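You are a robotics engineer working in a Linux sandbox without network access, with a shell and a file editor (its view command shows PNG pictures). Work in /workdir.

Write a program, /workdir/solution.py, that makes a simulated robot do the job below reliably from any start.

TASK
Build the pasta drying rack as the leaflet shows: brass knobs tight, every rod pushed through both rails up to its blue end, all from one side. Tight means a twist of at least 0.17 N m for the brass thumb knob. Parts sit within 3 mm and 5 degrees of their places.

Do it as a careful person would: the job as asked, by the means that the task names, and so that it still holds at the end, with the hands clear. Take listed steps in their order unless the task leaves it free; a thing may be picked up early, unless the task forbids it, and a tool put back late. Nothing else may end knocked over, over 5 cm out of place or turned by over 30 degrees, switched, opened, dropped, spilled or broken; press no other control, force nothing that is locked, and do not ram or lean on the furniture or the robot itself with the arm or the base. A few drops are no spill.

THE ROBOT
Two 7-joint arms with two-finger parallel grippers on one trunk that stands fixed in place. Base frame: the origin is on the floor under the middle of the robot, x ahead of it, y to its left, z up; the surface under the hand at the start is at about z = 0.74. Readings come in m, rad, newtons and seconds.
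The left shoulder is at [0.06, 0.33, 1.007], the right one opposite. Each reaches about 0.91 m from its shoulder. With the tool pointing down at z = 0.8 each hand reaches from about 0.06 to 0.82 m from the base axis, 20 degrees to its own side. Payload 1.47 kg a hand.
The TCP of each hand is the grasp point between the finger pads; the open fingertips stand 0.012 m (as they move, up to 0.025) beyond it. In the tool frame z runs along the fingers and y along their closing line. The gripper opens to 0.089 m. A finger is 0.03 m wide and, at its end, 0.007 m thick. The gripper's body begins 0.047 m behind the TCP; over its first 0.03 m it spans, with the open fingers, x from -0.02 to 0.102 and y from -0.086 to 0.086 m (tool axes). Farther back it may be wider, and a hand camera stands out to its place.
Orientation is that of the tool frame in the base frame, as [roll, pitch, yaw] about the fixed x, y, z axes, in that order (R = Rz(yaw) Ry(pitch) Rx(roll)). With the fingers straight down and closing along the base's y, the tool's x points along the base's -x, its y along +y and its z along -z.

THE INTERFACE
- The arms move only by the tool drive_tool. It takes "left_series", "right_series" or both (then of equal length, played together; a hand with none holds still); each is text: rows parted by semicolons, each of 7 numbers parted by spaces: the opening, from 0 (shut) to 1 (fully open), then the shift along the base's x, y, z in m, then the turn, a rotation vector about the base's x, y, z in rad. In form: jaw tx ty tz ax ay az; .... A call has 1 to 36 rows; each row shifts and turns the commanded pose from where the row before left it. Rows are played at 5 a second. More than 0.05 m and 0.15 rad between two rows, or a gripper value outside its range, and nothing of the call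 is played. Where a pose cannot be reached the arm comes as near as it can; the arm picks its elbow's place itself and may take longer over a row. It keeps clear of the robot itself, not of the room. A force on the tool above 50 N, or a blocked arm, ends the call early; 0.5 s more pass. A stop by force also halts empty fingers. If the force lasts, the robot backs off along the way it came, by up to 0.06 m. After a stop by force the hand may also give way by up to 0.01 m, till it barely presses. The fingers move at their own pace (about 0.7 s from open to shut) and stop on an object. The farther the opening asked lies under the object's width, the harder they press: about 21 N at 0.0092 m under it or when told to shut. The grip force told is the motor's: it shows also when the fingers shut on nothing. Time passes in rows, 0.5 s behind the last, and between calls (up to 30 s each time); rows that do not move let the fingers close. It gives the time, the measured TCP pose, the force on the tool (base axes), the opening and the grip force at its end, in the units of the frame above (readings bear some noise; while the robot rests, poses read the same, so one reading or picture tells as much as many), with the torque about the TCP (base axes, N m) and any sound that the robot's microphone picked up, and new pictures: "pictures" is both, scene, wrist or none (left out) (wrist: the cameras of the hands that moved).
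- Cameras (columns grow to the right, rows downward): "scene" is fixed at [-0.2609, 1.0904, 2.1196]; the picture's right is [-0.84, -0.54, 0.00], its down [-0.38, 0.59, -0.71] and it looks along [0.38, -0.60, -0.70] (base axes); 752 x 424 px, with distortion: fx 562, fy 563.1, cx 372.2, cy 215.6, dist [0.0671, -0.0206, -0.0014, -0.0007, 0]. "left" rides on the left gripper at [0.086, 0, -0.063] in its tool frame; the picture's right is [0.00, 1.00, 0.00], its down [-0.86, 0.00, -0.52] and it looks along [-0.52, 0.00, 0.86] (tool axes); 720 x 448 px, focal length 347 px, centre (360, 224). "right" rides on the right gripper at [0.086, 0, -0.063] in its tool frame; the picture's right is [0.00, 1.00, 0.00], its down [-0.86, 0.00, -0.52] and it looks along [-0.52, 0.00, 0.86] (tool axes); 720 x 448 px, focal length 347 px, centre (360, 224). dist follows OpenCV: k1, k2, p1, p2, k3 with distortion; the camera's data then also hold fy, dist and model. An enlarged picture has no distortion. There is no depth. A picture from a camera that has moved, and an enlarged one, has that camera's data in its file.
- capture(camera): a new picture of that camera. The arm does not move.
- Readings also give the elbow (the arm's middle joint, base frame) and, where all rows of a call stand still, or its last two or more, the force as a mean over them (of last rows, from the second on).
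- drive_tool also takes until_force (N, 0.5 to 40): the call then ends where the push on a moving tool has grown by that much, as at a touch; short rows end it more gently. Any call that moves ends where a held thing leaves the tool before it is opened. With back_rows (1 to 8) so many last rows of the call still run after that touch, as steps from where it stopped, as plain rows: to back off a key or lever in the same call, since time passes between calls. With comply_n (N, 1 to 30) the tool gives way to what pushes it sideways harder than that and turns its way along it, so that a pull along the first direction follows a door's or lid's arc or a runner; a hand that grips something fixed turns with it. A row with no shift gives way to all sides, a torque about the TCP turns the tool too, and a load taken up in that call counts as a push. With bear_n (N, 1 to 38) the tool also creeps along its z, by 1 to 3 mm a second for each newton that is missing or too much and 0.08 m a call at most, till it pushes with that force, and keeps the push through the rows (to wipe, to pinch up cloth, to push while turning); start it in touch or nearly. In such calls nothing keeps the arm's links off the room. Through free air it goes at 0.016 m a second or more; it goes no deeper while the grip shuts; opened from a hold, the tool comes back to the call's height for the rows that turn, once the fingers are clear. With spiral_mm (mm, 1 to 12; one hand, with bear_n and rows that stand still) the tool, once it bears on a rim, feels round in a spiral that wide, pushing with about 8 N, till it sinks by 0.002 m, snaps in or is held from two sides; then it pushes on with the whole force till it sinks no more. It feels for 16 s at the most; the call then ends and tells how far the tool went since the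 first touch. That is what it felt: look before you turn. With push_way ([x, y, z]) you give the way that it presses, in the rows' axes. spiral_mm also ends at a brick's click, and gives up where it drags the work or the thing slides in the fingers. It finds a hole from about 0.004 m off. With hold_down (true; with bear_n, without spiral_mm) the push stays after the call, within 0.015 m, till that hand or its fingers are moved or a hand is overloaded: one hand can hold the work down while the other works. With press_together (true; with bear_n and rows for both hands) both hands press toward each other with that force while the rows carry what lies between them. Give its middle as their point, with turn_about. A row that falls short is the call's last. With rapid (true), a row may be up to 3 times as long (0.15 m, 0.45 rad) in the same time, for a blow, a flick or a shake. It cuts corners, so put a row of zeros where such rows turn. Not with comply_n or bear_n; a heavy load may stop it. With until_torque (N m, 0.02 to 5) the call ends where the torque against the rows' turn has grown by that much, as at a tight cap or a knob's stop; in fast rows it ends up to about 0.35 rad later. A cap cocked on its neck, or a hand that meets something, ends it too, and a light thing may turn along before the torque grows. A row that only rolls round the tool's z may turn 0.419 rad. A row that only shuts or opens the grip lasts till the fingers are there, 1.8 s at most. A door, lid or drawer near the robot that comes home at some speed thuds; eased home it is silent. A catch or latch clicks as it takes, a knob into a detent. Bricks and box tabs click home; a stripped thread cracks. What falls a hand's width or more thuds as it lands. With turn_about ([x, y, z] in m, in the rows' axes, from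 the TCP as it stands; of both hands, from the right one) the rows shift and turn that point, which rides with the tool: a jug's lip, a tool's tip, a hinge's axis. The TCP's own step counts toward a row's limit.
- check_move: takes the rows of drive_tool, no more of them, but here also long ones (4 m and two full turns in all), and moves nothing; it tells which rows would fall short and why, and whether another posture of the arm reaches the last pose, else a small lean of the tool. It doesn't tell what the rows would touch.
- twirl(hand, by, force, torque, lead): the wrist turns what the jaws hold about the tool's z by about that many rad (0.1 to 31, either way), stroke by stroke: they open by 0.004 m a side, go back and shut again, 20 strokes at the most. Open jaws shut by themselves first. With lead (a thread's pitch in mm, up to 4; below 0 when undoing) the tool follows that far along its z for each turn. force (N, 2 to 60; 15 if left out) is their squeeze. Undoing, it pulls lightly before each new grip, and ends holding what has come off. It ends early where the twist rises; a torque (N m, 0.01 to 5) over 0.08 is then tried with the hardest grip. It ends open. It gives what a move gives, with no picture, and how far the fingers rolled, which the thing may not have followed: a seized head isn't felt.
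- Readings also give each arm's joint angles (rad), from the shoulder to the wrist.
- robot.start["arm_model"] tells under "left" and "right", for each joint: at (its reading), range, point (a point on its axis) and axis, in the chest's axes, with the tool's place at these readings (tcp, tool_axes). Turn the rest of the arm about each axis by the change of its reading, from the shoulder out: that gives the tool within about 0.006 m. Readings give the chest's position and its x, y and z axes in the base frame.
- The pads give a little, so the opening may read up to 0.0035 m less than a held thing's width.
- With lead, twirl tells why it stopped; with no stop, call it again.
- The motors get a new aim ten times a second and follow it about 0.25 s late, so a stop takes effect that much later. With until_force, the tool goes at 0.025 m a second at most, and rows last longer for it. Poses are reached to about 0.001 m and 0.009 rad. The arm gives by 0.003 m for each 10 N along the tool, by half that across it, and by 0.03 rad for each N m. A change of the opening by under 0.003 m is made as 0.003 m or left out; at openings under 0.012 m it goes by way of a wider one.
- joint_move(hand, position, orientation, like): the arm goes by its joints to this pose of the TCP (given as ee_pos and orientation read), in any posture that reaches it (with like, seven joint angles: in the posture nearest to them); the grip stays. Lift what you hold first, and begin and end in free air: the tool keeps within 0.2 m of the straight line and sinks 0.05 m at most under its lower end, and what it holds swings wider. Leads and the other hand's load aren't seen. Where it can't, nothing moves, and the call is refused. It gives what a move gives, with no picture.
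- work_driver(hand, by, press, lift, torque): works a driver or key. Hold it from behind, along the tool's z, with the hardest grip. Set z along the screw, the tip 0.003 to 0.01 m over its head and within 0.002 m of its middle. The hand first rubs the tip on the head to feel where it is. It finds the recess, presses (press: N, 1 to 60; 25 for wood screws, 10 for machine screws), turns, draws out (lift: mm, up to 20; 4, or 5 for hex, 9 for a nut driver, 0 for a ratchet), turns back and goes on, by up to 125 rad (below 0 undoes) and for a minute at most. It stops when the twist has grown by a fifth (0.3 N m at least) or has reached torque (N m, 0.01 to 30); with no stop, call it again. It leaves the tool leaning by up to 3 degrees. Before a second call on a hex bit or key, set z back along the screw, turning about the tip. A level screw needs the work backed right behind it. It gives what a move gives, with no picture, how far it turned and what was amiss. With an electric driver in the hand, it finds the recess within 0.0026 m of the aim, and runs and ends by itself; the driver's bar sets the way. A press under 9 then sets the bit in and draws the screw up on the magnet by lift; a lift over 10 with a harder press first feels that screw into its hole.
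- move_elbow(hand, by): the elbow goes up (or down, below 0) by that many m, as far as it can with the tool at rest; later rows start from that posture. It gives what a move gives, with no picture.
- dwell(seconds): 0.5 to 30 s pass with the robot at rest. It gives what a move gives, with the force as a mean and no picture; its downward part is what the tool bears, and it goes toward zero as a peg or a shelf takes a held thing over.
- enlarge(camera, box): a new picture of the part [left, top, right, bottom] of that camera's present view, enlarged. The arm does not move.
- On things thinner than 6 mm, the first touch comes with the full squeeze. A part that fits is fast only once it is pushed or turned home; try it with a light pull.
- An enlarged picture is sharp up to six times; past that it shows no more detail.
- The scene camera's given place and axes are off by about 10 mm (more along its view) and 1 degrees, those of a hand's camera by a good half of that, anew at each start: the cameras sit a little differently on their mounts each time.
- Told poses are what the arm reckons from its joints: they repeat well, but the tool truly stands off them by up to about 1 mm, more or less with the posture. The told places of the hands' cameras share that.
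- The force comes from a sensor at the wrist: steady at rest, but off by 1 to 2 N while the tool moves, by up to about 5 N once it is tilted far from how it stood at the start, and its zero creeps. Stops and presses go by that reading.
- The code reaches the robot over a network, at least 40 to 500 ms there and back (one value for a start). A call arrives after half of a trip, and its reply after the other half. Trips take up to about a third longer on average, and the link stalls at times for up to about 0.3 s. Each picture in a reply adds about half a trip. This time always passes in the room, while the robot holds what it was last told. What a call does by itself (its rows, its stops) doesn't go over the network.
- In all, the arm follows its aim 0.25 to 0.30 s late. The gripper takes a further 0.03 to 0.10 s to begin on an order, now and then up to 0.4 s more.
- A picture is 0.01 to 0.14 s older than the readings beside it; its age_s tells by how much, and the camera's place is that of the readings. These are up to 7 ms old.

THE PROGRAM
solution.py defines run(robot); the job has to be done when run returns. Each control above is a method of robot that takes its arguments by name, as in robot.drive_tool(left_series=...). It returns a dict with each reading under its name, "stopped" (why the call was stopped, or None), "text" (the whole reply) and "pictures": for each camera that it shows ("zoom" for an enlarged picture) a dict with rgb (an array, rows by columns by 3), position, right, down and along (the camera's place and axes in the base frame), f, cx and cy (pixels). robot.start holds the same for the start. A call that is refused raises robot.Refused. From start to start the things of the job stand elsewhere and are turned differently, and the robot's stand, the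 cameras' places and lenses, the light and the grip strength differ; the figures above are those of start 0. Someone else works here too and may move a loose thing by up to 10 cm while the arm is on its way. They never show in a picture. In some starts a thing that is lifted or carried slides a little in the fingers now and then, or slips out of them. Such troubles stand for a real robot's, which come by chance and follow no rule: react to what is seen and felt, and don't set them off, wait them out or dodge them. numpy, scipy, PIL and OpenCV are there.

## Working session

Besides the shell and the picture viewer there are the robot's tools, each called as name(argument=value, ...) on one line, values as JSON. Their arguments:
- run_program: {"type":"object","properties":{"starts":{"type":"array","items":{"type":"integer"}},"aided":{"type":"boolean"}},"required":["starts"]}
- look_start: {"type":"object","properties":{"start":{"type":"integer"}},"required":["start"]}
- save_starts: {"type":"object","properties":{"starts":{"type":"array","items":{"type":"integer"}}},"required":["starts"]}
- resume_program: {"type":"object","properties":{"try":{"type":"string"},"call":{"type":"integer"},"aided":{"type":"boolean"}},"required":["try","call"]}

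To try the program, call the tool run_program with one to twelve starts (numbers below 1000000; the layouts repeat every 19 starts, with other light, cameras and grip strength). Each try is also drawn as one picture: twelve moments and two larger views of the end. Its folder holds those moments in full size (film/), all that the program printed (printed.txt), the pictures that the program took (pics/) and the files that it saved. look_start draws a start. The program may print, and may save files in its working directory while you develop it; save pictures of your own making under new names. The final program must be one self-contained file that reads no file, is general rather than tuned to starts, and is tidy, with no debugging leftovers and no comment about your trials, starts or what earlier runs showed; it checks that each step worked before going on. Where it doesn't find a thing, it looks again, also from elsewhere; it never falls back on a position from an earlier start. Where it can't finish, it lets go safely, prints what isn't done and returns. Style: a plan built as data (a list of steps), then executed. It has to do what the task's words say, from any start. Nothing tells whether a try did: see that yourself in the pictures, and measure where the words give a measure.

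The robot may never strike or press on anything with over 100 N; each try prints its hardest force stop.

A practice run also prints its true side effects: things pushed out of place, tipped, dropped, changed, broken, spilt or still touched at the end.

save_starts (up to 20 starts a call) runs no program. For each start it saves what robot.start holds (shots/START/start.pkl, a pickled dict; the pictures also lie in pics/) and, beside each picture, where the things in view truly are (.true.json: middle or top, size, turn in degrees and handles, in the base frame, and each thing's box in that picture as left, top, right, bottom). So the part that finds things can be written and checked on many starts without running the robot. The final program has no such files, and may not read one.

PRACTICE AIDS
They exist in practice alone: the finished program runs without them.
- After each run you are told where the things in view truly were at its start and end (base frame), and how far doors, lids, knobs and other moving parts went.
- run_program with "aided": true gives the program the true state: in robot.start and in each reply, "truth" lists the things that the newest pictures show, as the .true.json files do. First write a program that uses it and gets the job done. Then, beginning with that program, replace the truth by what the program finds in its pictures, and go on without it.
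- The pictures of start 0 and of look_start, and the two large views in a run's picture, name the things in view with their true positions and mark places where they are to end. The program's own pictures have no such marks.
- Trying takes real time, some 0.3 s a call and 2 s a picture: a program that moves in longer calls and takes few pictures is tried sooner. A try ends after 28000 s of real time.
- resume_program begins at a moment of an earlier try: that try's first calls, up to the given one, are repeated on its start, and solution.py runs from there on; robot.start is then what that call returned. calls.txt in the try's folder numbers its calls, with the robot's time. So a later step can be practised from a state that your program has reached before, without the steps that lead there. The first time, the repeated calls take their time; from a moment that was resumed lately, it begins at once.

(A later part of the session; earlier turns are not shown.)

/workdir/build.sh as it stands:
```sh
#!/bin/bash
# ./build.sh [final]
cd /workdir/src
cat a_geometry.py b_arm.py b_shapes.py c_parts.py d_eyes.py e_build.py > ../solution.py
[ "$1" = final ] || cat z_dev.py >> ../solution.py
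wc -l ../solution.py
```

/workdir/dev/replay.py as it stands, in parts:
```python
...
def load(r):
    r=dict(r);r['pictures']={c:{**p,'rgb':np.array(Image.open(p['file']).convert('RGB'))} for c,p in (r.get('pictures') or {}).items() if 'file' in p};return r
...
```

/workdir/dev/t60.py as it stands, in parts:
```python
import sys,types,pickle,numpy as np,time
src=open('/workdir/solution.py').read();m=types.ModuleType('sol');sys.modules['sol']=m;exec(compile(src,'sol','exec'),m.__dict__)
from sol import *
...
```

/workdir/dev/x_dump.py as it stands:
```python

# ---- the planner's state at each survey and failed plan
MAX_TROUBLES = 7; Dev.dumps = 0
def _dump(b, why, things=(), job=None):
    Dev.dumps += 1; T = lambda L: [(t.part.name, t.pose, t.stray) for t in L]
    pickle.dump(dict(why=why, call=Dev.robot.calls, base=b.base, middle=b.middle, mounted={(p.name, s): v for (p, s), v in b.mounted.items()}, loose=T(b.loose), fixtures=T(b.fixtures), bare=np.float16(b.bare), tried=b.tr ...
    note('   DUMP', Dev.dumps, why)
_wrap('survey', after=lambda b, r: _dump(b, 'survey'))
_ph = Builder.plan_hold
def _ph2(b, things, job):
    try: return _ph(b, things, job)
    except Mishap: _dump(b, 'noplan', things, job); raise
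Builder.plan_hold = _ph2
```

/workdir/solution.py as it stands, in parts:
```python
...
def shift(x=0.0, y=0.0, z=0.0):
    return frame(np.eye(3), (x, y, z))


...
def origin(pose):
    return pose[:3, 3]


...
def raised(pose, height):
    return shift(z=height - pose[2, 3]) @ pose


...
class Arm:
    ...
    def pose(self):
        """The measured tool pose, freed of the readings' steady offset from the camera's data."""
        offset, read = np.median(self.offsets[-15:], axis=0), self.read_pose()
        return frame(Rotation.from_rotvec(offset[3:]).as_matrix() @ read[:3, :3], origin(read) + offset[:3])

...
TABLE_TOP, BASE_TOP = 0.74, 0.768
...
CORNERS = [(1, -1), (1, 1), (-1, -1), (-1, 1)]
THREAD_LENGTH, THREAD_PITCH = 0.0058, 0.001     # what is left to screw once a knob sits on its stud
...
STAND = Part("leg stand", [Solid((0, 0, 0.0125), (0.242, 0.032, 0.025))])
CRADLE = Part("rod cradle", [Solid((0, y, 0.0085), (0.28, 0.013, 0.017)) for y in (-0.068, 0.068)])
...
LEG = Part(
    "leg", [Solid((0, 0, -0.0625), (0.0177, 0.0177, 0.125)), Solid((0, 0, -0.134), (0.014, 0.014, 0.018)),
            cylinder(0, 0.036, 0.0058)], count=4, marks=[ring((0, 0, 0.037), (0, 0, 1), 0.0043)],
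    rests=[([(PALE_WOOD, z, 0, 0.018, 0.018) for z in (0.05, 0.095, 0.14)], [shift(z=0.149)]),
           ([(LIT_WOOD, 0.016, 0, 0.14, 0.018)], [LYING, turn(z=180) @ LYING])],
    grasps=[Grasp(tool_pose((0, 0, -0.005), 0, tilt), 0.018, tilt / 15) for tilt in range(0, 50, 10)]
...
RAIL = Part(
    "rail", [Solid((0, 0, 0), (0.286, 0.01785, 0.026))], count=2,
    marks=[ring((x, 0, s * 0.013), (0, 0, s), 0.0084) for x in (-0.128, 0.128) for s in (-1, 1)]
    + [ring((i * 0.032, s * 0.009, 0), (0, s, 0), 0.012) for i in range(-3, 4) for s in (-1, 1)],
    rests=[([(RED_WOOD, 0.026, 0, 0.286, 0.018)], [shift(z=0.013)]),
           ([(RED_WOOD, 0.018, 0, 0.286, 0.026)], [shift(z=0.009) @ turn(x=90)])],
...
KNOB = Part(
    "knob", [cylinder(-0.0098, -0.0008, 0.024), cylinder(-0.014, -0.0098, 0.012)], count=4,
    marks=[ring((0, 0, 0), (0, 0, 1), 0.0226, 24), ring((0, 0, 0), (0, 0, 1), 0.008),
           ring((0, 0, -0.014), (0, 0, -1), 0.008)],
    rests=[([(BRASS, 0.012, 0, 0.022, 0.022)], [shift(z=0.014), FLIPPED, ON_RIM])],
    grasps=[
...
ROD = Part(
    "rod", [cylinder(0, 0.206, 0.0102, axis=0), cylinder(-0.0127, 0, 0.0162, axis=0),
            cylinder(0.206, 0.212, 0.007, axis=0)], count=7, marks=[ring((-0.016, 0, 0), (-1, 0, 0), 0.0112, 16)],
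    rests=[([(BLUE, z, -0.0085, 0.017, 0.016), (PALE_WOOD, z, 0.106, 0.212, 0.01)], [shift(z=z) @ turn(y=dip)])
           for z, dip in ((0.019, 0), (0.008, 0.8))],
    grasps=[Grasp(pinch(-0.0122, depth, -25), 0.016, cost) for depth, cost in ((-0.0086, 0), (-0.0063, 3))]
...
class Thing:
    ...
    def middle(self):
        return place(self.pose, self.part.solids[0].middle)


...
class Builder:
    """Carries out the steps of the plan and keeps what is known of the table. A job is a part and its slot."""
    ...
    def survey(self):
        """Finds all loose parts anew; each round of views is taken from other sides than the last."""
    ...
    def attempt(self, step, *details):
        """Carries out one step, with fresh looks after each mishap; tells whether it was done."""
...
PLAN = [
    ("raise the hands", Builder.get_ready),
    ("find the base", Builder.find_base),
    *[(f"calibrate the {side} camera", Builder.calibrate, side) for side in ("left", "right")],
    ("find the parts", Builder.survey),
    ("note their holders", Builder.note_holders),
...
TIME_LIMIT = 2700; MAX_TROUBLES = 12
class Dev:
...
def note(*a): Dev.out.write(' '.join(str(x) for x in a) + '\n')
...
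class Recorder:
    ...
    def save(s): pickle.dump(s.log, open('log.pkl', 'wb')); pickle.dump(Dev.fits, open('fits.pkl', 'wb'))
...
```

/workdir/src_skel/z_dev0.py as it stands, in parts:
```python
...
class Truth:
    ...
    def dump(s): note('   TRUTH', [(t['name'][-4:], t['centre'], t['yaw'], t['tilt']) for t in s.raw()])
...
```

```bash
cd /workdir; cat > dev/mk_resume2.py <<'E'
import pickle,numpy as np,os
d=pickle.load(open('/workdir/runs/027_start311/state01.pkl','rb'))
L=lambda T:[(n,p.tolist()) for n,p,s in T if not s]
st=dict(base=d['base'].tolist(),loose=L(d['loose']),fixtures=L(d['fixtures']),correction={h:c.tolist() for h,c in d['correction'].items()},chroma={h:c.tolist() for h,c in d['chroma'].items()})
os.system('./build.sh; cat dev/x_dump.py >> solution.py')
open('/workdir/solution.py','a').write(f'''
ST={st!r}
MAX_TROUBLES = 4; TIME_LIMIT = 3000
def run(robot):
    Dev.out = open('out.txt', 'w', buffering=1); P = {{p.name: p for p in (STAND, CRADLE, ROD)}}
    start = dict(robot.start); start['pictures'] = {{h: robot.capture(camera=h)['pictures'][h] for h in ('left', 'right')}}; start.setdefault('chest position', [0, 0, 1.007])
    Dev.robot = Recorder(robot); Dev.robot.start = start
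    try:
        b = Builder(Dev.robot); b.base = np.array(ST['base']); b.middle = origin(raised(b.base, TABLE_TOP))
        for h, a in b.arms.items(): a.correction = np.array(ST['correction'][h]); a.table_chroma = np.array(ST['chroma'][h])
        b.mounted = {{j: 0.0 for j in [(LEG, c) for c in CORNERS] + [(RAIL, s) for s in (-1, 1)]}} | {{(KNOB, (1, -1)): -THREAD_LENGTH / 2}}
        b.loose = [Thing(P[n], np.array(p)) for n, p in ST['loose']] + [Thing(KNOB, shift(x, y, .754)) for x, y in ((.568, .445), (.762, .358))]
        b.fixtures = [Thing(P[n], np.array(p)) for n, p in ST['fixtures']]; b.source = shift(.45, .388, .754); b.surveys = 1; b.job = (KNOB, (1, 1))
        g = grounded
        def grounded2(t, base): r = g(t, base); note('   grounded', t.middle(), r.middle(), t.pose[2, :3]); return r
        globals()['grounded'] = grounded2
        b.survey()
        for name, *step in PLAN[[p[0] for p in PLAN].index('knob (1, 1)'):]:
            if not b.attempt(*step): break
        note('last', name)
    except Exception: note(_tb.format_exc())
    Dev.robot.save()
''')
E
python3 dev/mk_resume2.py; python3 -c "import ast;ast.parse(open('/workdir/solution.py').read())"
```

```text
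1686 ../solution.py
```

resume_program(try="026_start311", call=202, aided=true)

```text
start 311: the program ran to its end; ended at 1442 s after 367 calls; force stops 0; side effects: none; picture: runs/028_start311/film.png
truly, at the start (base frame, m): pasta rack base middle [0.534, 0.036, 0.754], turned -95.0 degrees; rack leg middle [0.508, 0.395, 0.836], turned -90.0 degrees; rack leg middle [0.568, 0.395, 0.836], turned -90.0 degrees; rack leg middle [0.628, 0.395, 0.836], turned -90.0 degrees; rack leg middle [0.688, 0.395, 0.836], turned -90.0 degrees; rack rail middle [0.568, 0.195, 0.753], turned -87.0 degrees; rack rail middle [0.576, 0.236, 0.753], turned -91.0 degrees; drying rod middle [0.444, -0.287, 0.759], turned 180.0 degrees; drying rod middle [0.486, -0.287, 0.759], turned 180.0 degrees; drying rod middle [0.526, -0.287, 0.759], turned 0.0 degrees; drying rod middle [0.57, -0.287, 0.759], turned 180.0 degrees; drying rod middle [0.61, -0.287, 0.759], turned 0.0 degrees; drying rod middle [0.654, -0.287, 0.759], turned 180.0 degrees; drying rod middle [0.696, -0.287, 0.759], turned 180.0 degrees; brass thumb knob middle [0.448, 0.388, 0.747], turned 110.0 degrees; brass thumb knob middle [0.565, 0.445, 0.747], turned -101.0 degrees
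truly, at the end (base frame, m): pasta rack base middle [0.533, 0.036, 0.754], turned -95.0 degrees; rack leg middle [0.653, -0.06, 0.84], turned -97.0 degrees; rack leg middle [0.669, 0.109, 0.84], turned -97.0 degrees; rack leg middle [0.398, -0.037, 0.84], turned -97.0 degrees; rack leg middle [0.414, 0.133, 0.84], turned -98.0 degrees; rack rail middle [0.526, -0.049, 0.906], turned -95.0 degrees; rack rail middle [0.541, 0.12, 0.906], turned -95.0 degrees; drying rod middle [0.629, 0.03, 0.905], turned 175.0 degrees; drying rod middle [0.597, 0.033, 0.905], turned 175.0 degrees; drying rod middle [0.565, 0.036, 0.905], turned -5.0 degrees; drying rod middle [0.534, 0.039, 0.905], turned 175.0 degrees; drying rod middle [0.502, 0.042, 0.905], turned -5.0 degrees; drying rod middle [0.47, 0.045, 0.905], turned 175.0 degrees; drying rod middle [0.438, 0.048, 0.905], turned -5.0 degrees; brass thumb knob middle [0.669, 0.109, 0.926], turned 64.0 degrees; brass thumb knob middle [0.398, -0.036, 0.926], turned 144.0 degrees
```

```bash
cd /workdir; grep -h "grounded\|examine\|PRINT\|last\|hold.*0\.7[45][0-9]\]\|STOPOVER\|Error\|straighten\|put_down" runs/028_start311/out.txt | grep -v "\-0.28" | cut -c1-200; sed -n '/=== straighten/,$p' runs/028_start311/out.txt | cut -c1-150
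```

```text
   grounded [0.449  0.3493 0.7413] [0.449  0.3493 0.7467] [-0.12    0.0391 -0.992 ]
   examine knob 27 [0.449 0.349 0.749] c 32 0.92 [0.449 0.349 0.747] axes [-0.12  0.04 -0.99] true [-1.8 -0.2 -1.4] tilt 180
   hold left [0.449 0.349 0.747] grasp 14 lean [ 38. -33.] [-39. -23.] roll 54 122 stretch 0.23 0.31 STOPOVER [508.7 291.4 756.   46.7  80.9 -46.7]
   hold left [0.449 0.349 0.747] grasp 14 lean [ 38. -33.] [-39. -23.] roll 54 122 stretch 0.23 0.31 STOPOVER [508.7 291.4 756.   46.7  80.9 -46.7]
   put_down [508.7 291.4 756.   46.7  80.9 -46.7] c 41
   grounded [0.5008 0.2944 0.7456] [0.5008 0.2944 0.752 ] [-0.9968 -0.0749 -0.0282]
   examine knob 26 [0.506 0.296 0.749] c 52 0.79 [0.501 0.294 0.752] axes [-1.   -0.07 -0.03] true [-1.1  0.1 -1.1] tilt 90
   hold left [0.501 0.294 0.752] grasp 37 lean [ 22. -46.] [3. 4.] roll 29 18 stretch 0.25 0.56 STOPOVER [ 464.4 -131.6  756.    80.8   80.8 -110.4]
   put_down [ 464.4 -131.6  756.    80.8   80.8 -110.4] c 61
   examine knob 26 [ 0.467 -0.127  0.749] c 71 0.79 [ 0.466 -0.13   0.752] axes [-1.  0.  0.] true [ 0.3  0.6 -0.9] tilt 90
   hold left [ 0.466 -0.13   0.752] grasp 18 lean [ 22. -12.] [ -6. -65.] roll -70 15 stretch 0.59 0.38
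   hold left [0.567 0.446 0.749] grasp 2 lean [-0. -0.] [0. 0.] roll 62 27 stretch 0.44 0.46
   hold left [0.761 0.359 0.749] grasp 3 lean [ -0. -10.] [-4. -9.] roll -2 8 stretch 0.58 0.34
=== straighten  t 1425.5 call 355
   c357 straighten knob 0.76 [ 0.6  3.5  1.4 -0.   0.   0. ] true [ 0.1  0.6 -1.4] tilt 1
   c364 straighten knob 0.79 [0.5 0.1 1.4 0.  0.  0. ] true [-0.7  0.8 -1.4] tilt 0
last clear the hands
=== straighten  t 1425.5 call 355
   c357 track_rack base 0.93 [ 0.2 -0.1  0.3  0.1 -0.1 -0. ] true [-1.   0.9 -0.3] tilt 0
   c357 straighten knob 0.76 [ 0.6  3.5  1.4 -0.   0.   0. ] true [ 0.1  0.6 -1.4] tilt 1
   c364 track_rack base 0.99 [-0.1  0.3  0.1  0.1 -0.1  0. ] true [-0.8  0.6 -0.1] tilt 0
   c364 straighten knob 0.79 [0.5 0.1 1.4 0.  0.  0. ] true [-0.7  0.8 -1.4] tilt 0
=== finish  t 1438.8 call 364
last clear the hands
```

```bash
cd /workdir; ./build.sh final; python3 - <<'E'
import re,ast
s=open('solution.py').read()
t=re.sub(r'\n+(# -{20,} )',r'\n\n\n\1',s)
assert ast.dump(ast.parse(s))==ast.dump(ast.parse(t))
open('versions/final_c.py','w').write(t)
E
awk 'length>120' versions/final_c.py | wc -l; ./build.sh; cat dev/x_dump.py dev/x_inject2.py >> solution.py; cat >> solution.py <<'E'
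MAX_TROUBLES = 9; TIME_LIMIT = 3000
_g = grounded
def grounded(t, base): r = _g(t, base); note('   grounded', t.middle(), r.middle(), t.pose[2, :3]); return r
E
python3 -c "import ast;ast.parse(open('/workdir/solution.py').read())"
```

```text
1592 ../solution.py
0
1686 ../solution.py
```

run_program(starts=[320,321,322,323,324,325,326,327,328,331,334,335], aided=true)

```text
start 320: the program ran to its end; ended at 1695 s after 605 calls; force stops 0; side effects: none; picture: runs/029_start320/film.png
truly, at the start (base frame, m): pasta rack base middle [0.435, -0.025, 0.754], turned -93.0 degrees; rack leg middle [0.408, 0.345, 0.836], turned -90.0 degrees; rack leg middle [0.468, 0.345, 0.836], turned -90.0 degrees; rack leg middle [0.528, 0.345, 0.836], turned -90.0 degrees; rack leg middle [0.588, 0.345, 0.836], turned -90.0 degrees; rack rail middle [0.499, 0.14, 0.753], turned -86.0 degrees; rack rail middle [0.477, 0.215, 0.753], turned -90.0 degrees; drying rod middle [0.344, -0.337, 0.759], turned 180.0 degrees; drying rod middle [0.386, -0.337, 0.759], turned 180.0 degrees; drying rod middle [0.426, -0.337, 0.759], turned 0.0 degrees; drying rod middle [0.47, -0.337, 0.759], turned 180.0 degrees; drying rod middle [0.51, -0.337, 0.759], turned 0.0 degrees; drying rod middle [0.554, -0.337, 0.759], turned 180.0 degrees; drying rod middle [0.596, -0.337, 0.759], turned 180.0 degrees; brass thumb knob middle [0.329, 0.299, 0.747], turned 56.0 degrees; brass thumb knob middle [0.654, 0.424, 0.747], turned -56.0 degrees
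truly, at the end (base frame, m): pasta rack base middle [0.435, -0.025, 0.754], turned -93.0 degrees; rack leg middle [0.559, -0.116, 0.84], turned -94.0 degrees; rack leg middle [0.567, 0.054, 0.84], turned -95.0 degrees; rack leg middle [0.303, -0.103, 0.84], turned 175.0 degrees; rack leg middle [0.312, 0.067, 0.84], turned -95.0 degrees; rack rail middle [0.44, 0.06, 0.906], turned -93.0 degrees; rack rail middle [0.431, -0.109, 0.906], turned -93.0 degrees; drying rod middle [0.404, -0.02, 0.905], turned 177.0 degrees; drying rod middle [0.531, -0.027, 0.905], turned 177.0 degrees; drying rod middle [0.499, -0.025, 0.905], turned -3.0 degrees; drying rod middle [0.467, -0.023, 0.905], turned -3.0 degrees; drying rod middle [0.436, -0.022, 0.905], turned -3.0 degrees; drying rod middle [0.372, -0.018, 0.905], turned 177.0 degrees; drying rod middle [0.34, -0.017, 0.905], turned -3.0 degrees; brass thumb knob middle [0.558, -0.115, 0.926], turned 84.0 degrees; brass thumb knob middle [0.312, 0.067, 0.926], turned 36.0 degrees

start 321: the program ran to its end; ended at 1556 s after 585 calls; force stops 0; side effects: none; picture: runs/029_start321/film.png
truly, at the start (base frame, m): pasta rack base middle [0.538, 0.011, 0.754], turned -88.0 degrees; rack leg middle [0.458, 0.445, 0.836], turned -90.0 degrees; rack leg middle [0.518, 0.445, 0.836], turned -90.0 degrees; rack leg middle [0.578, 0.445, 0.836], turned -90.0 degrees; rack leg middle [0.638, 0.445, 0.836], turned -90.0 degrees; rack rail middle [0.559, 0.23, 0.753], turned -89.0 degrees; rack rail middle [0.582, 0.286, 0.753], turned -88.0 degrees; drying rod middle [0.394, -0.237, 0.759], turned 180.0 degrees; drying rod middle [0.436, -0.237, 0.759], turned 180.0 degrees; drying rod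 middle [0.476, -0.237, 0.759], turned 0.0 degrees; drying rod middle [0.52, -0.237, 0.759], turned 180.0 degrees; drying rod middle [0.56, -0.237, 0.759], turned 0.0 degrees; drying rod middle [0.604, -0.237, 0.759], turned 180.0 degrees; drying rod middle [0.646, -0.237, 0.759], turned 180.0 degrees; brass thumb knob middle [0.375, 0.28, 0.747], turned -50.0 degrees; brass thumb knob middle [0.362, 0.398, 0.747], turned -92.0 degrees
truly, at the end (base frame, m): pasta rack base middle [0.538, 0.011, 0.754], turned -88.0 degrees; rack leg middle [0.669, -0.069, 0.84], turned -89.0 degrees; rack leg middle [0.662, 0.101, 0.84], turned -90.0 degrees; rack leg middle [0.414, -0.079, 0.84], turned -180.0 degrees; rack leg middle [0.407, 0.09, 0.84], turned -90.0 degrees; rack rail middle [0.542, -0.075, 0.906], turned -88.0 degrees; rack rail middle [0.535, 0.095, 0.906], turned -87.0 degrees; drying rod middle [0.634, 0.017, 0.905], turned -178.0 degrees; drying rod middle [0.602, 0.016, 0.905], turned -178.0 degrees; drying rod middle [0.538, 0.013, 0.905], turned -178.0 degrees; drying rod middle [0.506, 0.012, 0.905], turned 2.0 degrees; drying rod middle [0.474, 0.01, 0.905], turned 2.0 degrees; drying rod middle [0.442, 0.009, 0.905], turned 2.0 degrees; brass thumb knob middle [0.414, -0.079, 0.926], turned -68.0 degrees; brass thumb knob middle [0.407, 0.09, 0.926], turned -102.0 degrees

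start 322: the program ran to its end; ended at 854 s after 370 calls; force stops 0; side effects: none; picture: runs/029_start322/film.png
truly, at the start (base frame, m): pasta rack base middle [0.486, -0.044, 0.754], turned -82.0 degrees; rack leg middle [0.458, 0.345, 0.836], turned -90.0 degrees; rack leg middle [0.518, 0.345, 0.836], turned -90.0 degrees; rack leg middle [0.578, 0.345, 0.836], turned -90.0 degrees; rack leg middle [0.638, 0.345, 0.836], turned -90.0 degrees; rack rail middle [0.487, 0.135, 0.753], turned -87.0 degrees; rack rail middle [0.478, 0.195, 0.753], turned -87.0 degrees; drying rod middle [0.394, -0.337, 0.759], turned 180.0 degrees; drying rod middle [0.436, -0.337, 0.759], turned 180.0 degrees; drying rod middle [0.476, -0.337, 0.759], turned 0.0 degrees; drying rod middle [0.52, -0.337, 0.759], turned 180.0 degrees; drying rod middle [0.56, -0.337, 0.759], turned 0.0 degrees; drying rod middle [0.604, -0.337, 0.759], turned 180.0 degrees; drying rod middle [0.646, -0.337, 0.759], turned 180.0 degrees; brass thumb knob middle [0.558, 0.455, 0.747], turned 58.0 degrees; brass thumb knob middle [0.67, 0.138, 0.747], turned -17.0 degrees
truly, at the end (base frame, m): pasta rack base middle [0.486, -0.044, 0.754], turned -82.0 degrees; rack leg middle [0.601, 0.058, 0.84], turned -82.0 degrees; rack leg middle [0.37, -0.145, 0.84], turned -172.0 degrees; rack leg middle [0.348, 0.023, 0.84], turned -172.0 degrees; rack rail middle [0.487, 0.135, 0.753], turned -87.0 degrees; rack rail middle [0.481, 0.168, 0.749], turned 91.0 degrees; drying rod middle [0.394, -0.337, 0.759], turned 180.0 degrees; drying rod middle [0.436, -0.337, 0.759], turned 180.0 degrees; drying rod middle [0.476, -0.337, 0.759], turned 0.0 degrees; drying rod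 middle [0.52, -0.337, 0.759], turned 180.0 degrees; drying rod middle [0.56, -0.337, 0.759], turned 0.0 degrees; drying rod middle [0.604, -0.337, 0.759], turned 180.0 degrees; drying rod middle [0.646, -0.337, 0.759], turned 180.0 degrees; brass thumb knob middle [0.558, 0.455, 0.747], turned 58.0 degrees; brass thumb knob middle [0.67, 0.138, 0.747], turned -17.0 degrees; brass thumb knob middle [0.486, 0.266, 0.747], turned -156.0 degrees

start 323: the program ran to its end; ended at 1646 s after 610 calls; force stops 0; side effects: none; picture: runs/029_start323/film.png
truly, at the start (base frame, m): pasta rack base middle [0.504, -0.007, 0.754], turned -104.0 degrees; rack leg middle [0.408, 0.395, 0.836], turned -90.0 degrees; rack leg middle [0.468, 0.395, 0.836], turned -90.0 degrees; rack leg middle [0.528, 0.395, 0.836], turned -90.0 degrees; rack leg middle [0.588, 0.395, 0.836], turned -90.0 degrees; rack rail middle [0.487, 0.182, 0.753], turned -87.0 degrees; rack rail middle [0.532, 0.248, 0.753], turned -87.0 degrees; drying rod middle [0.344, -0.287, 0.759], turned 180.0 degrees; drying rod middle [0.386, -0.287, 0.759], turned 180.0 degrees; drying rod middle [0.426, -0.287, 0.759], turned 0.0 degrees; drying rod middle [0.47, -0.287, 0.759], turned 180.0 degrees; drying rod middle [0.51, -0.287, 0.759], turned 0.0 degrees; drying rod middle [0.554, -0.287, 0.759], turned 180.0 degrees; drying rod middle [0.596, -0.287, 0.759], turned 180.0 degrees; brass thumb knob middle [0.416, 0.459, 0.747], turned -19.0 degrees; brass thumb knob middle [0.348, 0.365, 0.747], turned -41.0 degrees
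truly, at the end (base frame, m): pasta rack base middle [0.504, -0.007, 0.754], turned -104.0 degrees; rack leg middle [0.608, -0.121, 0.84], turned -106.0 degrees; rack leg middle [0.649, 0.044, 0.84], turned -106.0 degrees; rack leg middle [0.36, -0.059, 0.84], turned -106.0 degrees; rack leg middle [0.401, 0.107, 0.84], turned -107.0 degrees; rack rail middle [0.484, -0.089, 0.906], turned -104.0 degrees; rack rail middle [0.525, 0.075, 0.906], turned -104.0 degrees; drying rod middle [0.599, -0.027, 0.905], turned 166.0 degrees; drying rod middle [0.568, -0.019, 0.905], turned 166.0 degrees; drying rod middle [0.536, -0.011, 0.905], turned -14.0 degrees; drying rod middle [0.505, -0.004, 0.905], turned 166.0 degrees; drying rod middle [0.474, 0.004, 0.905], turned -14.0 degrees; drying rod middle [0.443, 0.012, 0.905], turned -14.0 degrees; drying rod middle [0.412, 0.019, 0.905], turned 166.0 degrees; brass thumb knob middle [0.608, -0.121, 0.926], turned -113.0 degrees; brass thumb knob middle [0.359, -0.059, 0.926], turned 18.0 degrees

start 324: the program ran to its end; ended at 1621 s after 665 calls; force stops 0; side effects: none; picture: runs/029_start324/film.png
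truly, at the start (base frame, m): pasta rack base middle [0.437, -0.077, 0.754], turned -84.0 degrees; rack leg middle [0.408, 0.345, 0.836], turned -90.0 degrees; rack leg middle [0.468, 0.345, 0.836], turned -90.0 degrees; rack leg middle [0.528, 0.345, 0.836], turned -90.0 degrees; rack leg middle [0.588, 0.345, 0.836], turned -90.0 degrees; rack rail middle [0.446, 0.11, 0.753], turned -92.0 degrees; rack rail middle [0.422, 0.171, 0.753], turned -81.0 degrees; drying rod middle [0.344, -0.337, 0.759], turned 180.0 degrees; drying rod middle [0.386, -0.337, 0.759], turned 180.0 degrees; drying rod middle [0.426, -0.337, 0.759], turned 0.0 degrees; drying rod middle [0.47, -0.337, 0.759], turned 180.0 degrees; drying rod middle [0.51, -0.337, 0.759], turned 0.0 degrees; drying rod middle [0.554, -0.337, 0.759], turned 180.0 degrees; drying rod middle [0.596, -0.337, 0.759], turned 180.0 degrees; brass thumb knob middle [0.595, 0.442, 0.747], turned 177.0 degrees; brass thumb knob middle [0.378, 0.265, 0.747], turned 23.0 degrees
truly, at the end (base frame, m): pasta rack base middle [0.437, -0.077, 0.754], turned -84.0 degrees; rack leg middle [0.554, 0.021, 0.84], turned -86.0 degrees; rack leg middle [0.573, -0.148, 0.84], turned -176.0 degrees; rack leg middle [0.319, -0.176, 0.84], turned -176.0 degrees; rack leg middle [0.3, -0.007, 0.84], turned -176.0 degrees; rack rail middle [0.428, 0.007, 0.906], turned -84.0 degrees; rack rail middle [0.447, -0.162, 0.906], turned -84.0 degrees; drying rod middle [0.532, -0.063, 0.905], turned -174.0 degrees; drying rod middle [0.5, -0.067, 0.905], turned -174.0 degrees; drying rod middle [0.469, -0.07, 0.905], turned 6.0 degrees; drying rod middle [0.437, -0.074, 0.905], turned -174.0 degrees; drying rod middle [0.405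, -0.078, 0.905], turned 6.0 degrees; drying rod middle [0.373, -0.081, 0.905], turned -174.0 degrees; drying rod middle [0.341, -0.085, 0.905], turned -174.0 degrees; brass thumb knob middle [0.319, -0.176, 0.926], turned 129.0 degrees; brass thumb knob middle [0.3, -0.007, 0.926], turned 102.0 degrees

start 325: the program ran to its end; ended at 1599 s after 605 calls; force stops 0; side effects: none; picture: runs/029_start325/film.png
truly, at the start (base frame, m): pasta rack base middle [0.532, -0.046, 0.754], turned -83.0 degrees; rack leg middle [0.508, 0.345, 0.836], turned -90.0 degrees; rack leg middle [0.568, 0.345, 0.836], turned -90.0 degrees; rack leg middle [0.628, 0.345, 0.836], turned -90.0 degrees; rack leg middle [0.688, 0.345, 0.836], turned -90.0 degrees; rack rail middle [0.593, 0.136, 0.753], turned -81.0 degrees; rack rail middle [0.539, 0.213, 0.753], turned -95.0 degrees; drying rod middle [0.444, -0.337, 0.759], turned 180.0 degrees; drying rod middle [0.486, -0.337, 0.759], turned 180.0 degrees; drying rod middle [0.526, -0.337, 0.759], turned 0.0 degrees; drying rod middle [0.57, -0.337, 0.759], turned 180.0 degrees; drying rod middle [0.61, -0.337, 0.759], turned 0.0 degrees; drying rod middle [0.654, -0.337, 0.759], turned 180.0 degrees; drying rod middle [0.696, -0.337, 0.759], turned 180.0 degrees; brass thumb knob middle [0.431, 0.319, 0.747], turned -153.0 degrees; brass thumb knob middle [0.806, 0.309, 0.747], turned -89.0 degrees
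truly, at the end (base frame, m): pasta rack base middle [0.532, -0.046, 0.754], turned -83.0 degrees; rack leg middle [0.669, -0.115, 0.84], turned -85.0 degrees; rack leg middle [0.65, 0.054, 0.84], turned -86.0 degrees; rack leg middle [0.415, -0.145, 0.84], turned -176.0 degrees; rack leg middle [0.395, 0.024, 0.84], turned -176.0 degrees; rack rail middle [0.522, 0.039, 0.906], turned -84.0 degrees; rack rail middle [0.542, -0.13, 0.906], turned -83.0 degrees; drying rod middle [0.627, -0.031, 0.905], turned -173.0 degrees; drying rod middle [0.595, -0.035, 0.905], turned -173.0 degrees; drying rod middle [0.564, -0.039, 0.905], turned 7.0 degrees; drying rod middle [0.532, -0.043, 0.905], turned -173.0 degrees; drying rod middle [0.5, -0.046, 0.905], turned 7.0 degrees; drying rod middle [0.468, -0.05, 0.905], turned 7.0 degrees; drying rod middle [0.436, -0.054, 0.905], turned 7.0 degrees; brass thumb knob middle [0.65, 0.054, 0.926], turned -165.0 degrees; brass thumb knob middle [0.415, -0.145, 0.926], turned -131.0 degrees

start 326: the program ran to its end; ended at 615 s after 266 calls; force stops 0; side effects: pasta rail0 on the floor; picture: runs/029_start326/film.png
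truly, at the start (base frame, m): pasta rack base middle [0.569, 0.012, 0.754], turned -92.0 degrees; rack leg middle [0.508, 0.445, 0.836], turned -90.0 degrees; rack leg middle [0.568, 0.445, 0.836], turned -90.0 degrees; rack leg middle [0.628, 0.445, 0.836], turned -90.0 degrees; rack leg middle [0.688, 0.445, 0.836], turned -90.0 degrees; rack rail middle [0.386, 0.021, 0.753], turned 179.0 degrees; rack rail middle [0.533, 0.318, 0.753], turned -89.0 degrees; drying rod middle [0.444, -0.237, 0.759], turned 180.0 degrees; drying rod middle [0.486, -0.237, 0.759], turned 180.0 degrees; drying rod middle [0.526, -0.237, 0.759], turned 0.0 degrees; drying rod middle [0.57, -0.237, 0.759], turned 180.0 degrees; drying rod middle [0.61, -0.237, 0.759], turned 0.0 degrees; drying rod middle [0.654, -0.237, 0.759], turned 180.0 degrees; drying rod middle [0.696, -0.237, 0.759], turned 180.0 degrees; brass thumb knob middle [0.711, 0.346, 0.747], turned 137.0 degrees; brass thumb knob middle [0.531, 0.367, 0.747], turned 70.0 degrees
truly, at the end (base frame, m): pasta rack base middle [0.569, 0.012, 0.754], turned -92.0 degrees; rack leg middle [0.7, 0.094, 0.84], turned -92.0 degrees; rack leg middle [0.439, -0.069, 0.84], turned -92.0 degrees; rack leg middle [0.444, 0.101, 0.84], turned -91.0 degrees; rack rail middle [0.325, 0.235, 0.013], turned 35.0 degrees; rack rail middle [0.567, -0.073, 0.906], turned -92.0 degrees; drying rod middle [0.444, -0.237, 0.759], turned 180.0 degrees; drying rod middle [0.486, -0.237, 0.759], turned 180.0 degrees; drying rod middle [0.526, -0.237, 0.759], turned 0.0 degrees; drying rod middle [0.57, -0.237, 0.759], turned 180.0 degrees; drying rod middle [0.61, -0.237, 0.759], turned 0.0 degrees; drying rod middle [0.654, -0.237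, 0.759], turned 180.0 degrees; drying rod middle [0.696, -0.237, 0.759], turned 180.0 degrees; brass thumb knob middle [0.711, 0.346, 0.747], turned 137.0 degrees; brass thumb knob middle [0.531, 0.367, 0.747], turned 70.0 degrees; brass thumb knob middle [0.571, 0.498, 0.747], turned 6.0 degrees

start 327: the program ran to its end; ended at 1897 s after 661 calls; force stops 0; side effects: none; picture: runs/029_start327/film.png
truly, at the start (base frame, m): pasta rack base middle [0.599, 0.02, 0.754], turned -95.0 degrees; rack leg middle [0.508, 0.395, 0.836], turned -90.0 degrees; rack leg middle [0.568, 0.395, 0.836], turned -90.0 degrees; rack leg middle [0.628, 0.395, 0.836], turned -90.0 degrees; rack leg middle [0.688, 0.395, 0.836], turned -90.0 degrees; rack rail middle [0.563, 0.187, 0.753], turned -90.0 degrees; rack rail middle [0.649, 0.273, 0.753], turned -89.0 degrees; drying rod middle [0.444, -0.287, 0.759], turned 180.0 degrees; drying rod middle [0.486, -0.287, 0.759], turned 180.0 degrees; drying rod middle [0.526, -0.287, 0.759], turned 0.0 degrees; drying rod middle [0.57, -0.287, 0.759], turned 180.0 degrees; drying rod middle [0.61, -0.287, 0.759], turned 0.0 degrees; drying rod middle [0.654, -0.287, 0.759], turned 180.0 degrees; drying rod middle [0.696, -0.287, 0.759], turned 180.0 degrees; brass thumb knob middle [0.542, 0.34, 0.747], turned -50.0 degrees; brass thumb knob middle [0.534, 0.502, 0.747], turned -139.0 degrees
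truly, at the end (base frame, m): pasta rack base middle [0.505, 0.023, 0.754], turned -93.0 degrees; rack leg middle [0.629, -0.068, 0.84], turned -95.0 degrees; rack leg middle [0.638, 0.101, 0.84], turned -95.0 degrees; rack leg middle [0.373, -0.055, 0.84], turned 175.0 degrees; rack leg middle [0.382, 0.115, 0.84], turned -95.0 degrees; rack rail middle [0.501, -0.062, 0.906], turned 87.0 degrees; rack rail middle [0.51, 0.108, 0.906], turned -93.0 degrees; drying rod middle [0.601, 0.021, 0.905], turned 177.0 degrees; drying rod middle [0.569, 0.023, 0.905], turned 177.0 degrees; drying rod middle [0.537, 0.025, 0.905], turned -3.0 degrees; drying rod middle [0.505, 0.027, 0.905], turned 177.0 degrees; drying rod middle [0.474, 0.029, 0.905], turned -3.0 degrees; drying rod middle [0.442, 0.03, 0.905], turned -3.0 degrees; drying rod middle [0.41, 0.032, 0.905], turned -3.0 degrees; brass thumb knob middle [0.373, -0.055, 0.926], turned -114.0 degrees; brass thumb knob middle [0.638, 0.101, 0.926], turned 158.0 degrees

start 328: the program ran to its end; ended at 1428 s after 588 calls; force stops 0; side effects: none; picture: runs/029_start328/film.png
truly, at the start (base frame, m): pasta rack base middle [0.508, -0.057, 0.754], turned -93.0 degrees; rack leg middle [0.408, 0.345, 0.836], turned -90.0 degrees; rack leg middle [0.468, 0.345, 0.836], turned -90.0 degrees; rack leg middle [0.528, 0.345, 0.836], turned -90.0 degrees; rack leg middle [0.588, 0.345, 0.836], turned -90.0 degrees; rack rail middle [0.483, 0.116, 0.753], turned -93.0 degrees; rack rail middle [0.507, 0.17, 0.753], turned -86.0 degrees; drying rod middle [0.344, -0.337, 0.759], turned 180.0 degrees; drying rod middle [0.386, -0.337, 0.759], turned 180.0 degrees; drying rod middle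 [0.426, -0.337, 0.759], turned 0.0 degrees; drying rod middle [0.47, -0.337, 0.759], turned 180.0 degrees; drying rod middle [0.51, -0.337, 0.759], turned 0.0 degrees; drying rod middle [0.554, -0.337, 0.759], turned 180.0 degrees; drying rod middle [0.596, -0.337, 0.759], turned 180.0 degrees; brass thumb knob middle [0.453, 0.418, 0.747], turned 9.0 degrees; brass thumb knob middle [0.288, 0.379, 0.747], turned 109.0 degrees
truly, at the end (base frame, m): pasta rack base middle [0.508, -0.057, 0.754], turned -93.0 degrees; rack leg middle [0.641, 0.021, 0.84], turned -96.0 degrees; rack leg middle [0.376, -0.135, 0.84], turned 174.0 degrees; rack leg middle [0.631, -0.149, 0.84], turned -96.0 degrees; rack leg middle [0.385, 0.035, 0.84], turned -96.0 degrees; rack rail middle [0.513, 0.027, 0.906], turned -93.0 degrees; rack rail middle [0.504, -0.143, 0.906], turned -93.0 degrees; drying rod middle [0.605, -0.06, 0.905], turned 177.0 degrees; drying rod middle [0.573, -0.058, 0.905], turned 177.0 degrees; drying rod middle [0.541, -0.056, 0.905], turned -3.0 degrees; drying rod middle [0.509, -0.054, 0.905], turned 177.0 degrees; drying rod middle [0.477, -0.053, 0.905], turned -3.0 degrees; drying rod middle [0.445, -0.051, 0.905], turned 177.0 degrees; drying rod middle [0.413, -0.049, 0.905], turned -3.0 degrees; brass thumb knob middle [0.385, 0.035, 0.926], turned -41.0 degrees; brass thumb knob middle [0.376, -0.135, 0.926], turned -94.0 degrees

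start 331: the program ran to its end; ended at 1720 s after 609 calls; force stops 0; side effects: none; picture: runs/029_start331/film.png
truly, at the start (base frame, m): pasta rack base middle [0.627, -0.106, 0.754], turned -97.0 degrees; rack leg middle [0.558, 0.295, 0.836], turned -90.0 degrees; rack leg middle [0.618, 0.295, 0.836], turned -90.0 degrees; rack leg middle [0.678, 0.295, 0.836], turned -90.0 degrees; rack leg middle [0.738, 0.295, 0.836], turned -90.0 degrees; rack rail middle [0.562, 0.066, 0.753], turned -95.0 degrees; rack rail middle [0.572, 0.172, 0.753], turned -72.0 degrees; drying rod middle [0.494, -0.387, 0.759], turned 180.0 degrees; drying rod middle [0.536, -0.387, 0.759], turned 180.0 degrees; drying rod middle [0.576, -0.387, 0.759], turned 0.0 degrees; drying rod middle [0.62, -0.387, 0.759], turned 180.0 degrees; drying rod middle [0.66, -0.387, 0.759], turned 0.0 degrees; drying rod middle [0.704, -0.387, 0.759], turned 180.0 degrees; drying rod middle [0.746, -0.387, 0.759], turned 180.0 degrees; brass thumb knob middle [0.851, 0.277, 0.747], turned -64.0 degrees; brass thumb knob middle [0.448, 0.319, 0.747], turned -94.0 degrees
truly, at the end (base frame, m): pasta rack base middle [0.522, -0.105, 0.754], turned -97.0 degrees; rack leg middle [0.639, -0.206, 0.84], turned -99.0 degrees; rack leg middle [0.66, -0.037, 0.84], turned -99.0 degrees; rack leg middle [0.385, -0.173, 0.84], turned 170.0 degrees; rack leg middle [0.406, -0.004, 0.84], turned -100.0 degrees; rack rail middle [0.533, -0.02, 0.906], turned -97.0 degrees; rack rail middle [0.511, -0.19, 0.906], turned -97.0 degrees; drying rod middle [0.618, -0.114, 0.905], turned 173.0 degrees; drying rod middle [0.586, -0.11, 0.905], turned 173.0 degrees; drying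 rod middle [0.554, -0.106, 0.905], turned -7.0 degrees; drying rod middle [0.523, -0.102, 0.905], turned 173.0 degrees; drying rod middle [0.491, -0.098, 0.905], turned -7.0 degrees; drying rod middle [0.459, -0.094, 0.905], turned 173.0 degrees; drying rod middle [0.427, -0.09, 0.905], turned 173.0 degrees; brass thumb knob middle [0.406, -0.004, 0.926], turned -105.0 degrees; brass thumb knob middle [0.66, -0.037, 0.926], turned -136.0 degrees

start 334: the program ran to its end; ended at 1412 s after 567 calls; force stops 0; side effects: none; picture: runs/029_start334/film.png
truly, at the start (base frame, m): pasta rack base middle [0.604, -0.03, 0.754], turned -97.0 degrees; rack leg middle [0.558, 0.395, 0.836], turned -90.0 degrees; rack leg middle [0.618, 0.395, 0.836], turned -90.0 degrees; rack leg middle [0.678, 0.395, 0.836], turned -90.0 degrees; rack leg middle [0.738, 0.395, 0.836], turned -90.0 degrees; rack rail middle [0.563, 0.146, 0.753], turned -91.0 degrees; rack rail middle [0.599, 0.228, 0.753], turned -77.0 degrees; drying rod middle [0.494, -0.287, 0.759], turned 180.0 degrees; drying rod middle [0.536, -0.287, 0.759], turned 180.0 degrees; drying rod middle [0.576, -0.287, 0.759], turned 0.0 degrees; drying rod middle [0.62, -0.287, 0.759], turned 180.0 degrees; drying rod middle [0.66, -0.287, 0.759], turned 0.0 degrees; drying rod middle [0.704, -0.287, 0.759], turned 180.0 degrees; drying rod middle [0.746, -0.287, 0.759], turned 180.0 degrees; brass thumb knob middle [0.59, 0.343, 0.747], turned 80.0 degrees; brass thumb knob middle [0.781, 0.33, 0.747], turned 103.0 degrees
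truly, at the end (base frame, m): pasta rack base middle [0.524, -0.029, 0.754], turned -97.0 degrees; rack leg middle [0.641, -0.129, 0.84], turned 82.0 degrees; rack leg middle [0.662, 0.039, 0.84], turned -99.0 degrees; rack leg middle [0.387, -0.098, 0.84], turned 172.0 degrees; rack leg middle [0.407, 0.071, 0.84], turned -99.0 degrees; rack rail middle [0.514, -0.114, 0.906], turned -97.0 degrees; rack rail middle [0.535, 0.054, 0.906], turned -97.0 degrees; drying rod middle [0.62, -0.038, 0.905], turned 173.0 degrees; drying rod middle [0.588, -0.034, 0.905], turned 173.0 degrees; drying rod middle [0.556, -0.03, 0.905], turned -7.0 degrees; drying rod middle [0.525, -0.026, 0.905], turned 173.0 degrees; drying rod middle [0.493, -0.022, 0.905], turned -7.0 degrees; drying rod middle [0.461, -0.019, 0.905], turned 173.0 degrees; drying rod middle [0.429, -0.015, 0.905], turned 173.0 degrees; brass thumb knob middle [0.387, -0.097, 0.926], turned -33.0 degrees; brass thumb knob middle [0.662, 0.039, 0.926], turned 67.0 degrees

start 335: the program ran to its end; ended at 1286 s after 539 calls; force stops 0; side effects: none; picture: runs/029_start335/film.png
truly, at the start (base frame, m): pasta rack base middle [0.568, 0.008, 0.754], turned -103.0 degrees; rack leg middle [0.508, 0.395, 0.836], turned -90.0 degrees; rack leg middle [0.568, 0.395, 0.836], turned -90.0 degrees; rack leg middle [0.628, 0.395, 0.836], turned -90.0 degrees; rack leg middle [0.688, 0.395, 0.836], turned -90.0 degrees; rack rail middle [0.599, 0.206, 0.753], turned -91.0 degrees; rack rail middle [0.521, 0.286, 0.753], turned -92.0 degrees; drying rod middle [0.444, -0.287, 0.759], turned 180.0 degrees; drying rod middle [0.486, -0.287, 0.759], turned 180.0 degrees; drying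 rod middle [0.526, -0.287, 0.759], turned 0.0 degrees; drying rod middle [0.57, -0.287, 0.759], turned 180.0 degrees; drying rod middle [0.61, -0.287, 0.759], turned 0.0 degrees; drying rod middle [0.654, -0.287, 0.759], turned 180.0 degrees; drying rod middle [0.696, -0.287, 0.759], turned 180.0 degrees; brass thumb knob middle [0.7, 0.296, 0.747], turned -167.0 degrees; brass thumb knob middle [0.586, 0.347, 0.747], turned -169.0 degrees
truly, at the end (base frame, m): pasta rack base middle [0.531, 0.012, 0.754], turned -102.0 degrees; rack leg middle [0.639, -0.097, 0.84], turned -104.0 degrees; rack leg middle [0.674, 0.069, 0.84], turned -104.0 degrees; rack leg middle [0.389, -0.044, 0.84], turned -104.0 degrees; rack leg middle [0.424, 0.122, 0.84], turned -105.0 degrees; rack rail middle [0.549, 0.095, 0.906], turned -102.0 degrees; rack rail middle [0.514, -0.071, 0.906], turned -102.0 degrees; drying rod middle [0.626, -0.005, 0.905], turned 168.0 degrees; drying rod middle [0.595, 0.002, 0.905], turned 168.0 degrees; drying rod middle [0.564, 0.009, 0.905], turned -12.0 degrees; drying rod middle [0.533, 0.015, 0.905], turned 168.0 degrees; drying rod middle [0.501, 0.022, 0.905], turned -12.0 degrees; drying rod middle [0.47, 0.029, 0.905], turned 168.0 degrees; drying rod middle [0.439, 0.036, 0.905], turned -12.0 degrees; brass thumb knob middle [0.674, 0.069, 0.926], turned 141.0 degrees; brass thumb knob middle [0.424, 0.122, 0.926], turned 83.0 degrees
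```

```bash
cd /workdir; ls versions src dev; grep -h "PRINT\|END\|Error" runs/029_start*/out.txt | head -100; ls runs | tail -20
```

```text
dev:
cal0.py
cal1.py
calls.py
data.py
drops.py
e1.py
e2.py
e3.py
e4.py
e5.py
e6.py
e7.py
ed.py
explib.py
fake.py
leaf.py
leaf2.py
lean.py
meas.py
mk_resume.py
mk_resume2.py
q.py
reach.py
replay.py
show_fits.py
slips.py
t10.py
t11.py
t12.py
t13.py
t14.py
t15.py
t16.py
t17.py
t18.py
t2.py
t20.py
t21.py
t22.py
t23.py
t24.py
t25.py
t26.py
t27.py
t28.py
t29.py
t3.py
t30.py
t31.py
t32.py
t33.py
t34.py
t35.py
t36.py
t37.py
t38.py
t39.py
t4.py
t40.py
t41.py
t42.py
t43.py
t44.py
t45.py
t46.py
t47.py
t48.py
t49.py
t5.py
t50.py
t51.py
t52.py
t53.py
t6.py
t60.py
t61.py
t62.py
t63.py
t7.py
t8.py
t9.py
t_cal.py
t_col.py
t_col2.py
t_det.py
t_lens.py
v0.py
verify.py
x_drop.py
x_dump.py
x_inject.py
x_inject2.py

src:
a_geometry.py
b_arm.py
b_shapes.py
c_parts.py
d_eyes.py
e_build.py
z_dev.py

versions:
final_a.py
final_b.py
final_c.py
PRINT Trouble in mount: forced
PRINT Trouble in mount: forced
PRINT Trouble in mount: the fingers met something beside the rod
PRINT Trouble in mount: the rod is not where it was
PRINT The rack is built.
END t 1694.8 calls 605
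PRINT Trouble in mount: forced
PRINT Trouble in mount: forced
PRINT The rack is built.
END t 1555.4 calls 585
PRINT Trouble in mount: the part slipped out of the fingers
PRINT Trouble in mount: no rail lies within reach
PRINT Trouble in mount: no rail lies within reach
PRINT Trouble in mount: no rail lies within reach
PRINT Trouble in mount: no rail lies within reach
PRINT Trouble in mount: no rail lies within reach
PRINT Trouble in mount: no rail lies within reach
PRINT Trouble in mount: no rail lies within reach
PRINT Not done: rail -1, rail 1, knob (1, -1), tighten knob (1, -1), knob (1, 1), tighten knob (1, 1), knob (-1, -1), tighten knob (-1, -1), knob (-1, 1), tighten knob (-1, 1), rod 3, rod 2, rod 1, rod 0, rod -1, rod -2, rod -3, check rod 3, check rod 2, check rod 1, check rod 0, check rod -1, check rod -2, check rod -3, straighten the rack
END t 853.6 calls 370
PRINT Trouble in mount: forced
PRINT Trouble in mount: the knob is not where it was
PRINT Trouble in mount: forced
PRINT The rack is built.
END t 1645.4 calls 610
PRINT Trouble in mount: forced
PRINT Trouble in mount: forced
PRINT Trouble in mount: the left hand can't reach its aim
PRINT Trouble in mount: the left hand can't reach its aim
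PRINT The rack is built.
END t 1620.8 calls 665
PRINT Trouble in mount: the part slipped out of the fingers
PRINT Trouble in mount: the rail is not where it was
PRINT Trouble in mount: forced
PRINT The rack is built.
END t 1598.4 calls 605
PRINT Trouble in mount: forced
PRINT Trouble in mount: no rail is to be found
PRINT Trouble in mount: no rail is to be found
PRINT Trouble in mount: no rail is to be found
PRINT Not done: rail 1, knob (1, -1), tighten knob (1, -1), knob (1, 1), tighten knob (1, 1), knob (-1, -1), tighten knob (-1, -1), knob (-1, 1), tighten knob (-1, 1), rod 3, rod 2, rod 1, rod 0, rod -1, rod -2, rod -3, check rod 3, check rod 2, check rod 1, check rod 0, check rod -1, check rod -2, check rod -3, straighten the rack
END t 615.2 calls 266
PRINT Trouble in draw_in: the base is not where it was
PRINT Trouble in mount: forced
PRINT Trouble in mount: forced
PRINT The rack is built.
END t 1896.3 calls 661
PRINT Trouble in mount: forced
PRINT Trouble in mount: forced
PRINT Trouble in mount: the knob is not where it was
PRINT The rack is built.
END t 1428.4 calls 588
PRINT Trouble in mount: forced
PRINT Trouble in mount: the part slipped out of the fingers
PRINT Trouble in mount: forced
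PRINT The rack is built.
END t 1719.4 calls 609
PRINT Trouble in mount: forced
PRINT Trouble in mount: forced
PRINT The rack is built.
END t 1411.8 calls 567
PRINT Trouble in mount: forced
PRINT Trouble in mount: forced
PRINT The rack is built.
END t 1286.0 calls 539
027_start312
027_start313
027_start314
027_start315
027_start316
027_start317
027_start318
028_start311
029_start320
029_start321
029_start322
029_start323
029_start324
029_start325
029_start326
029_start327
029_start328
029_start331
029_start334
029_start335
```

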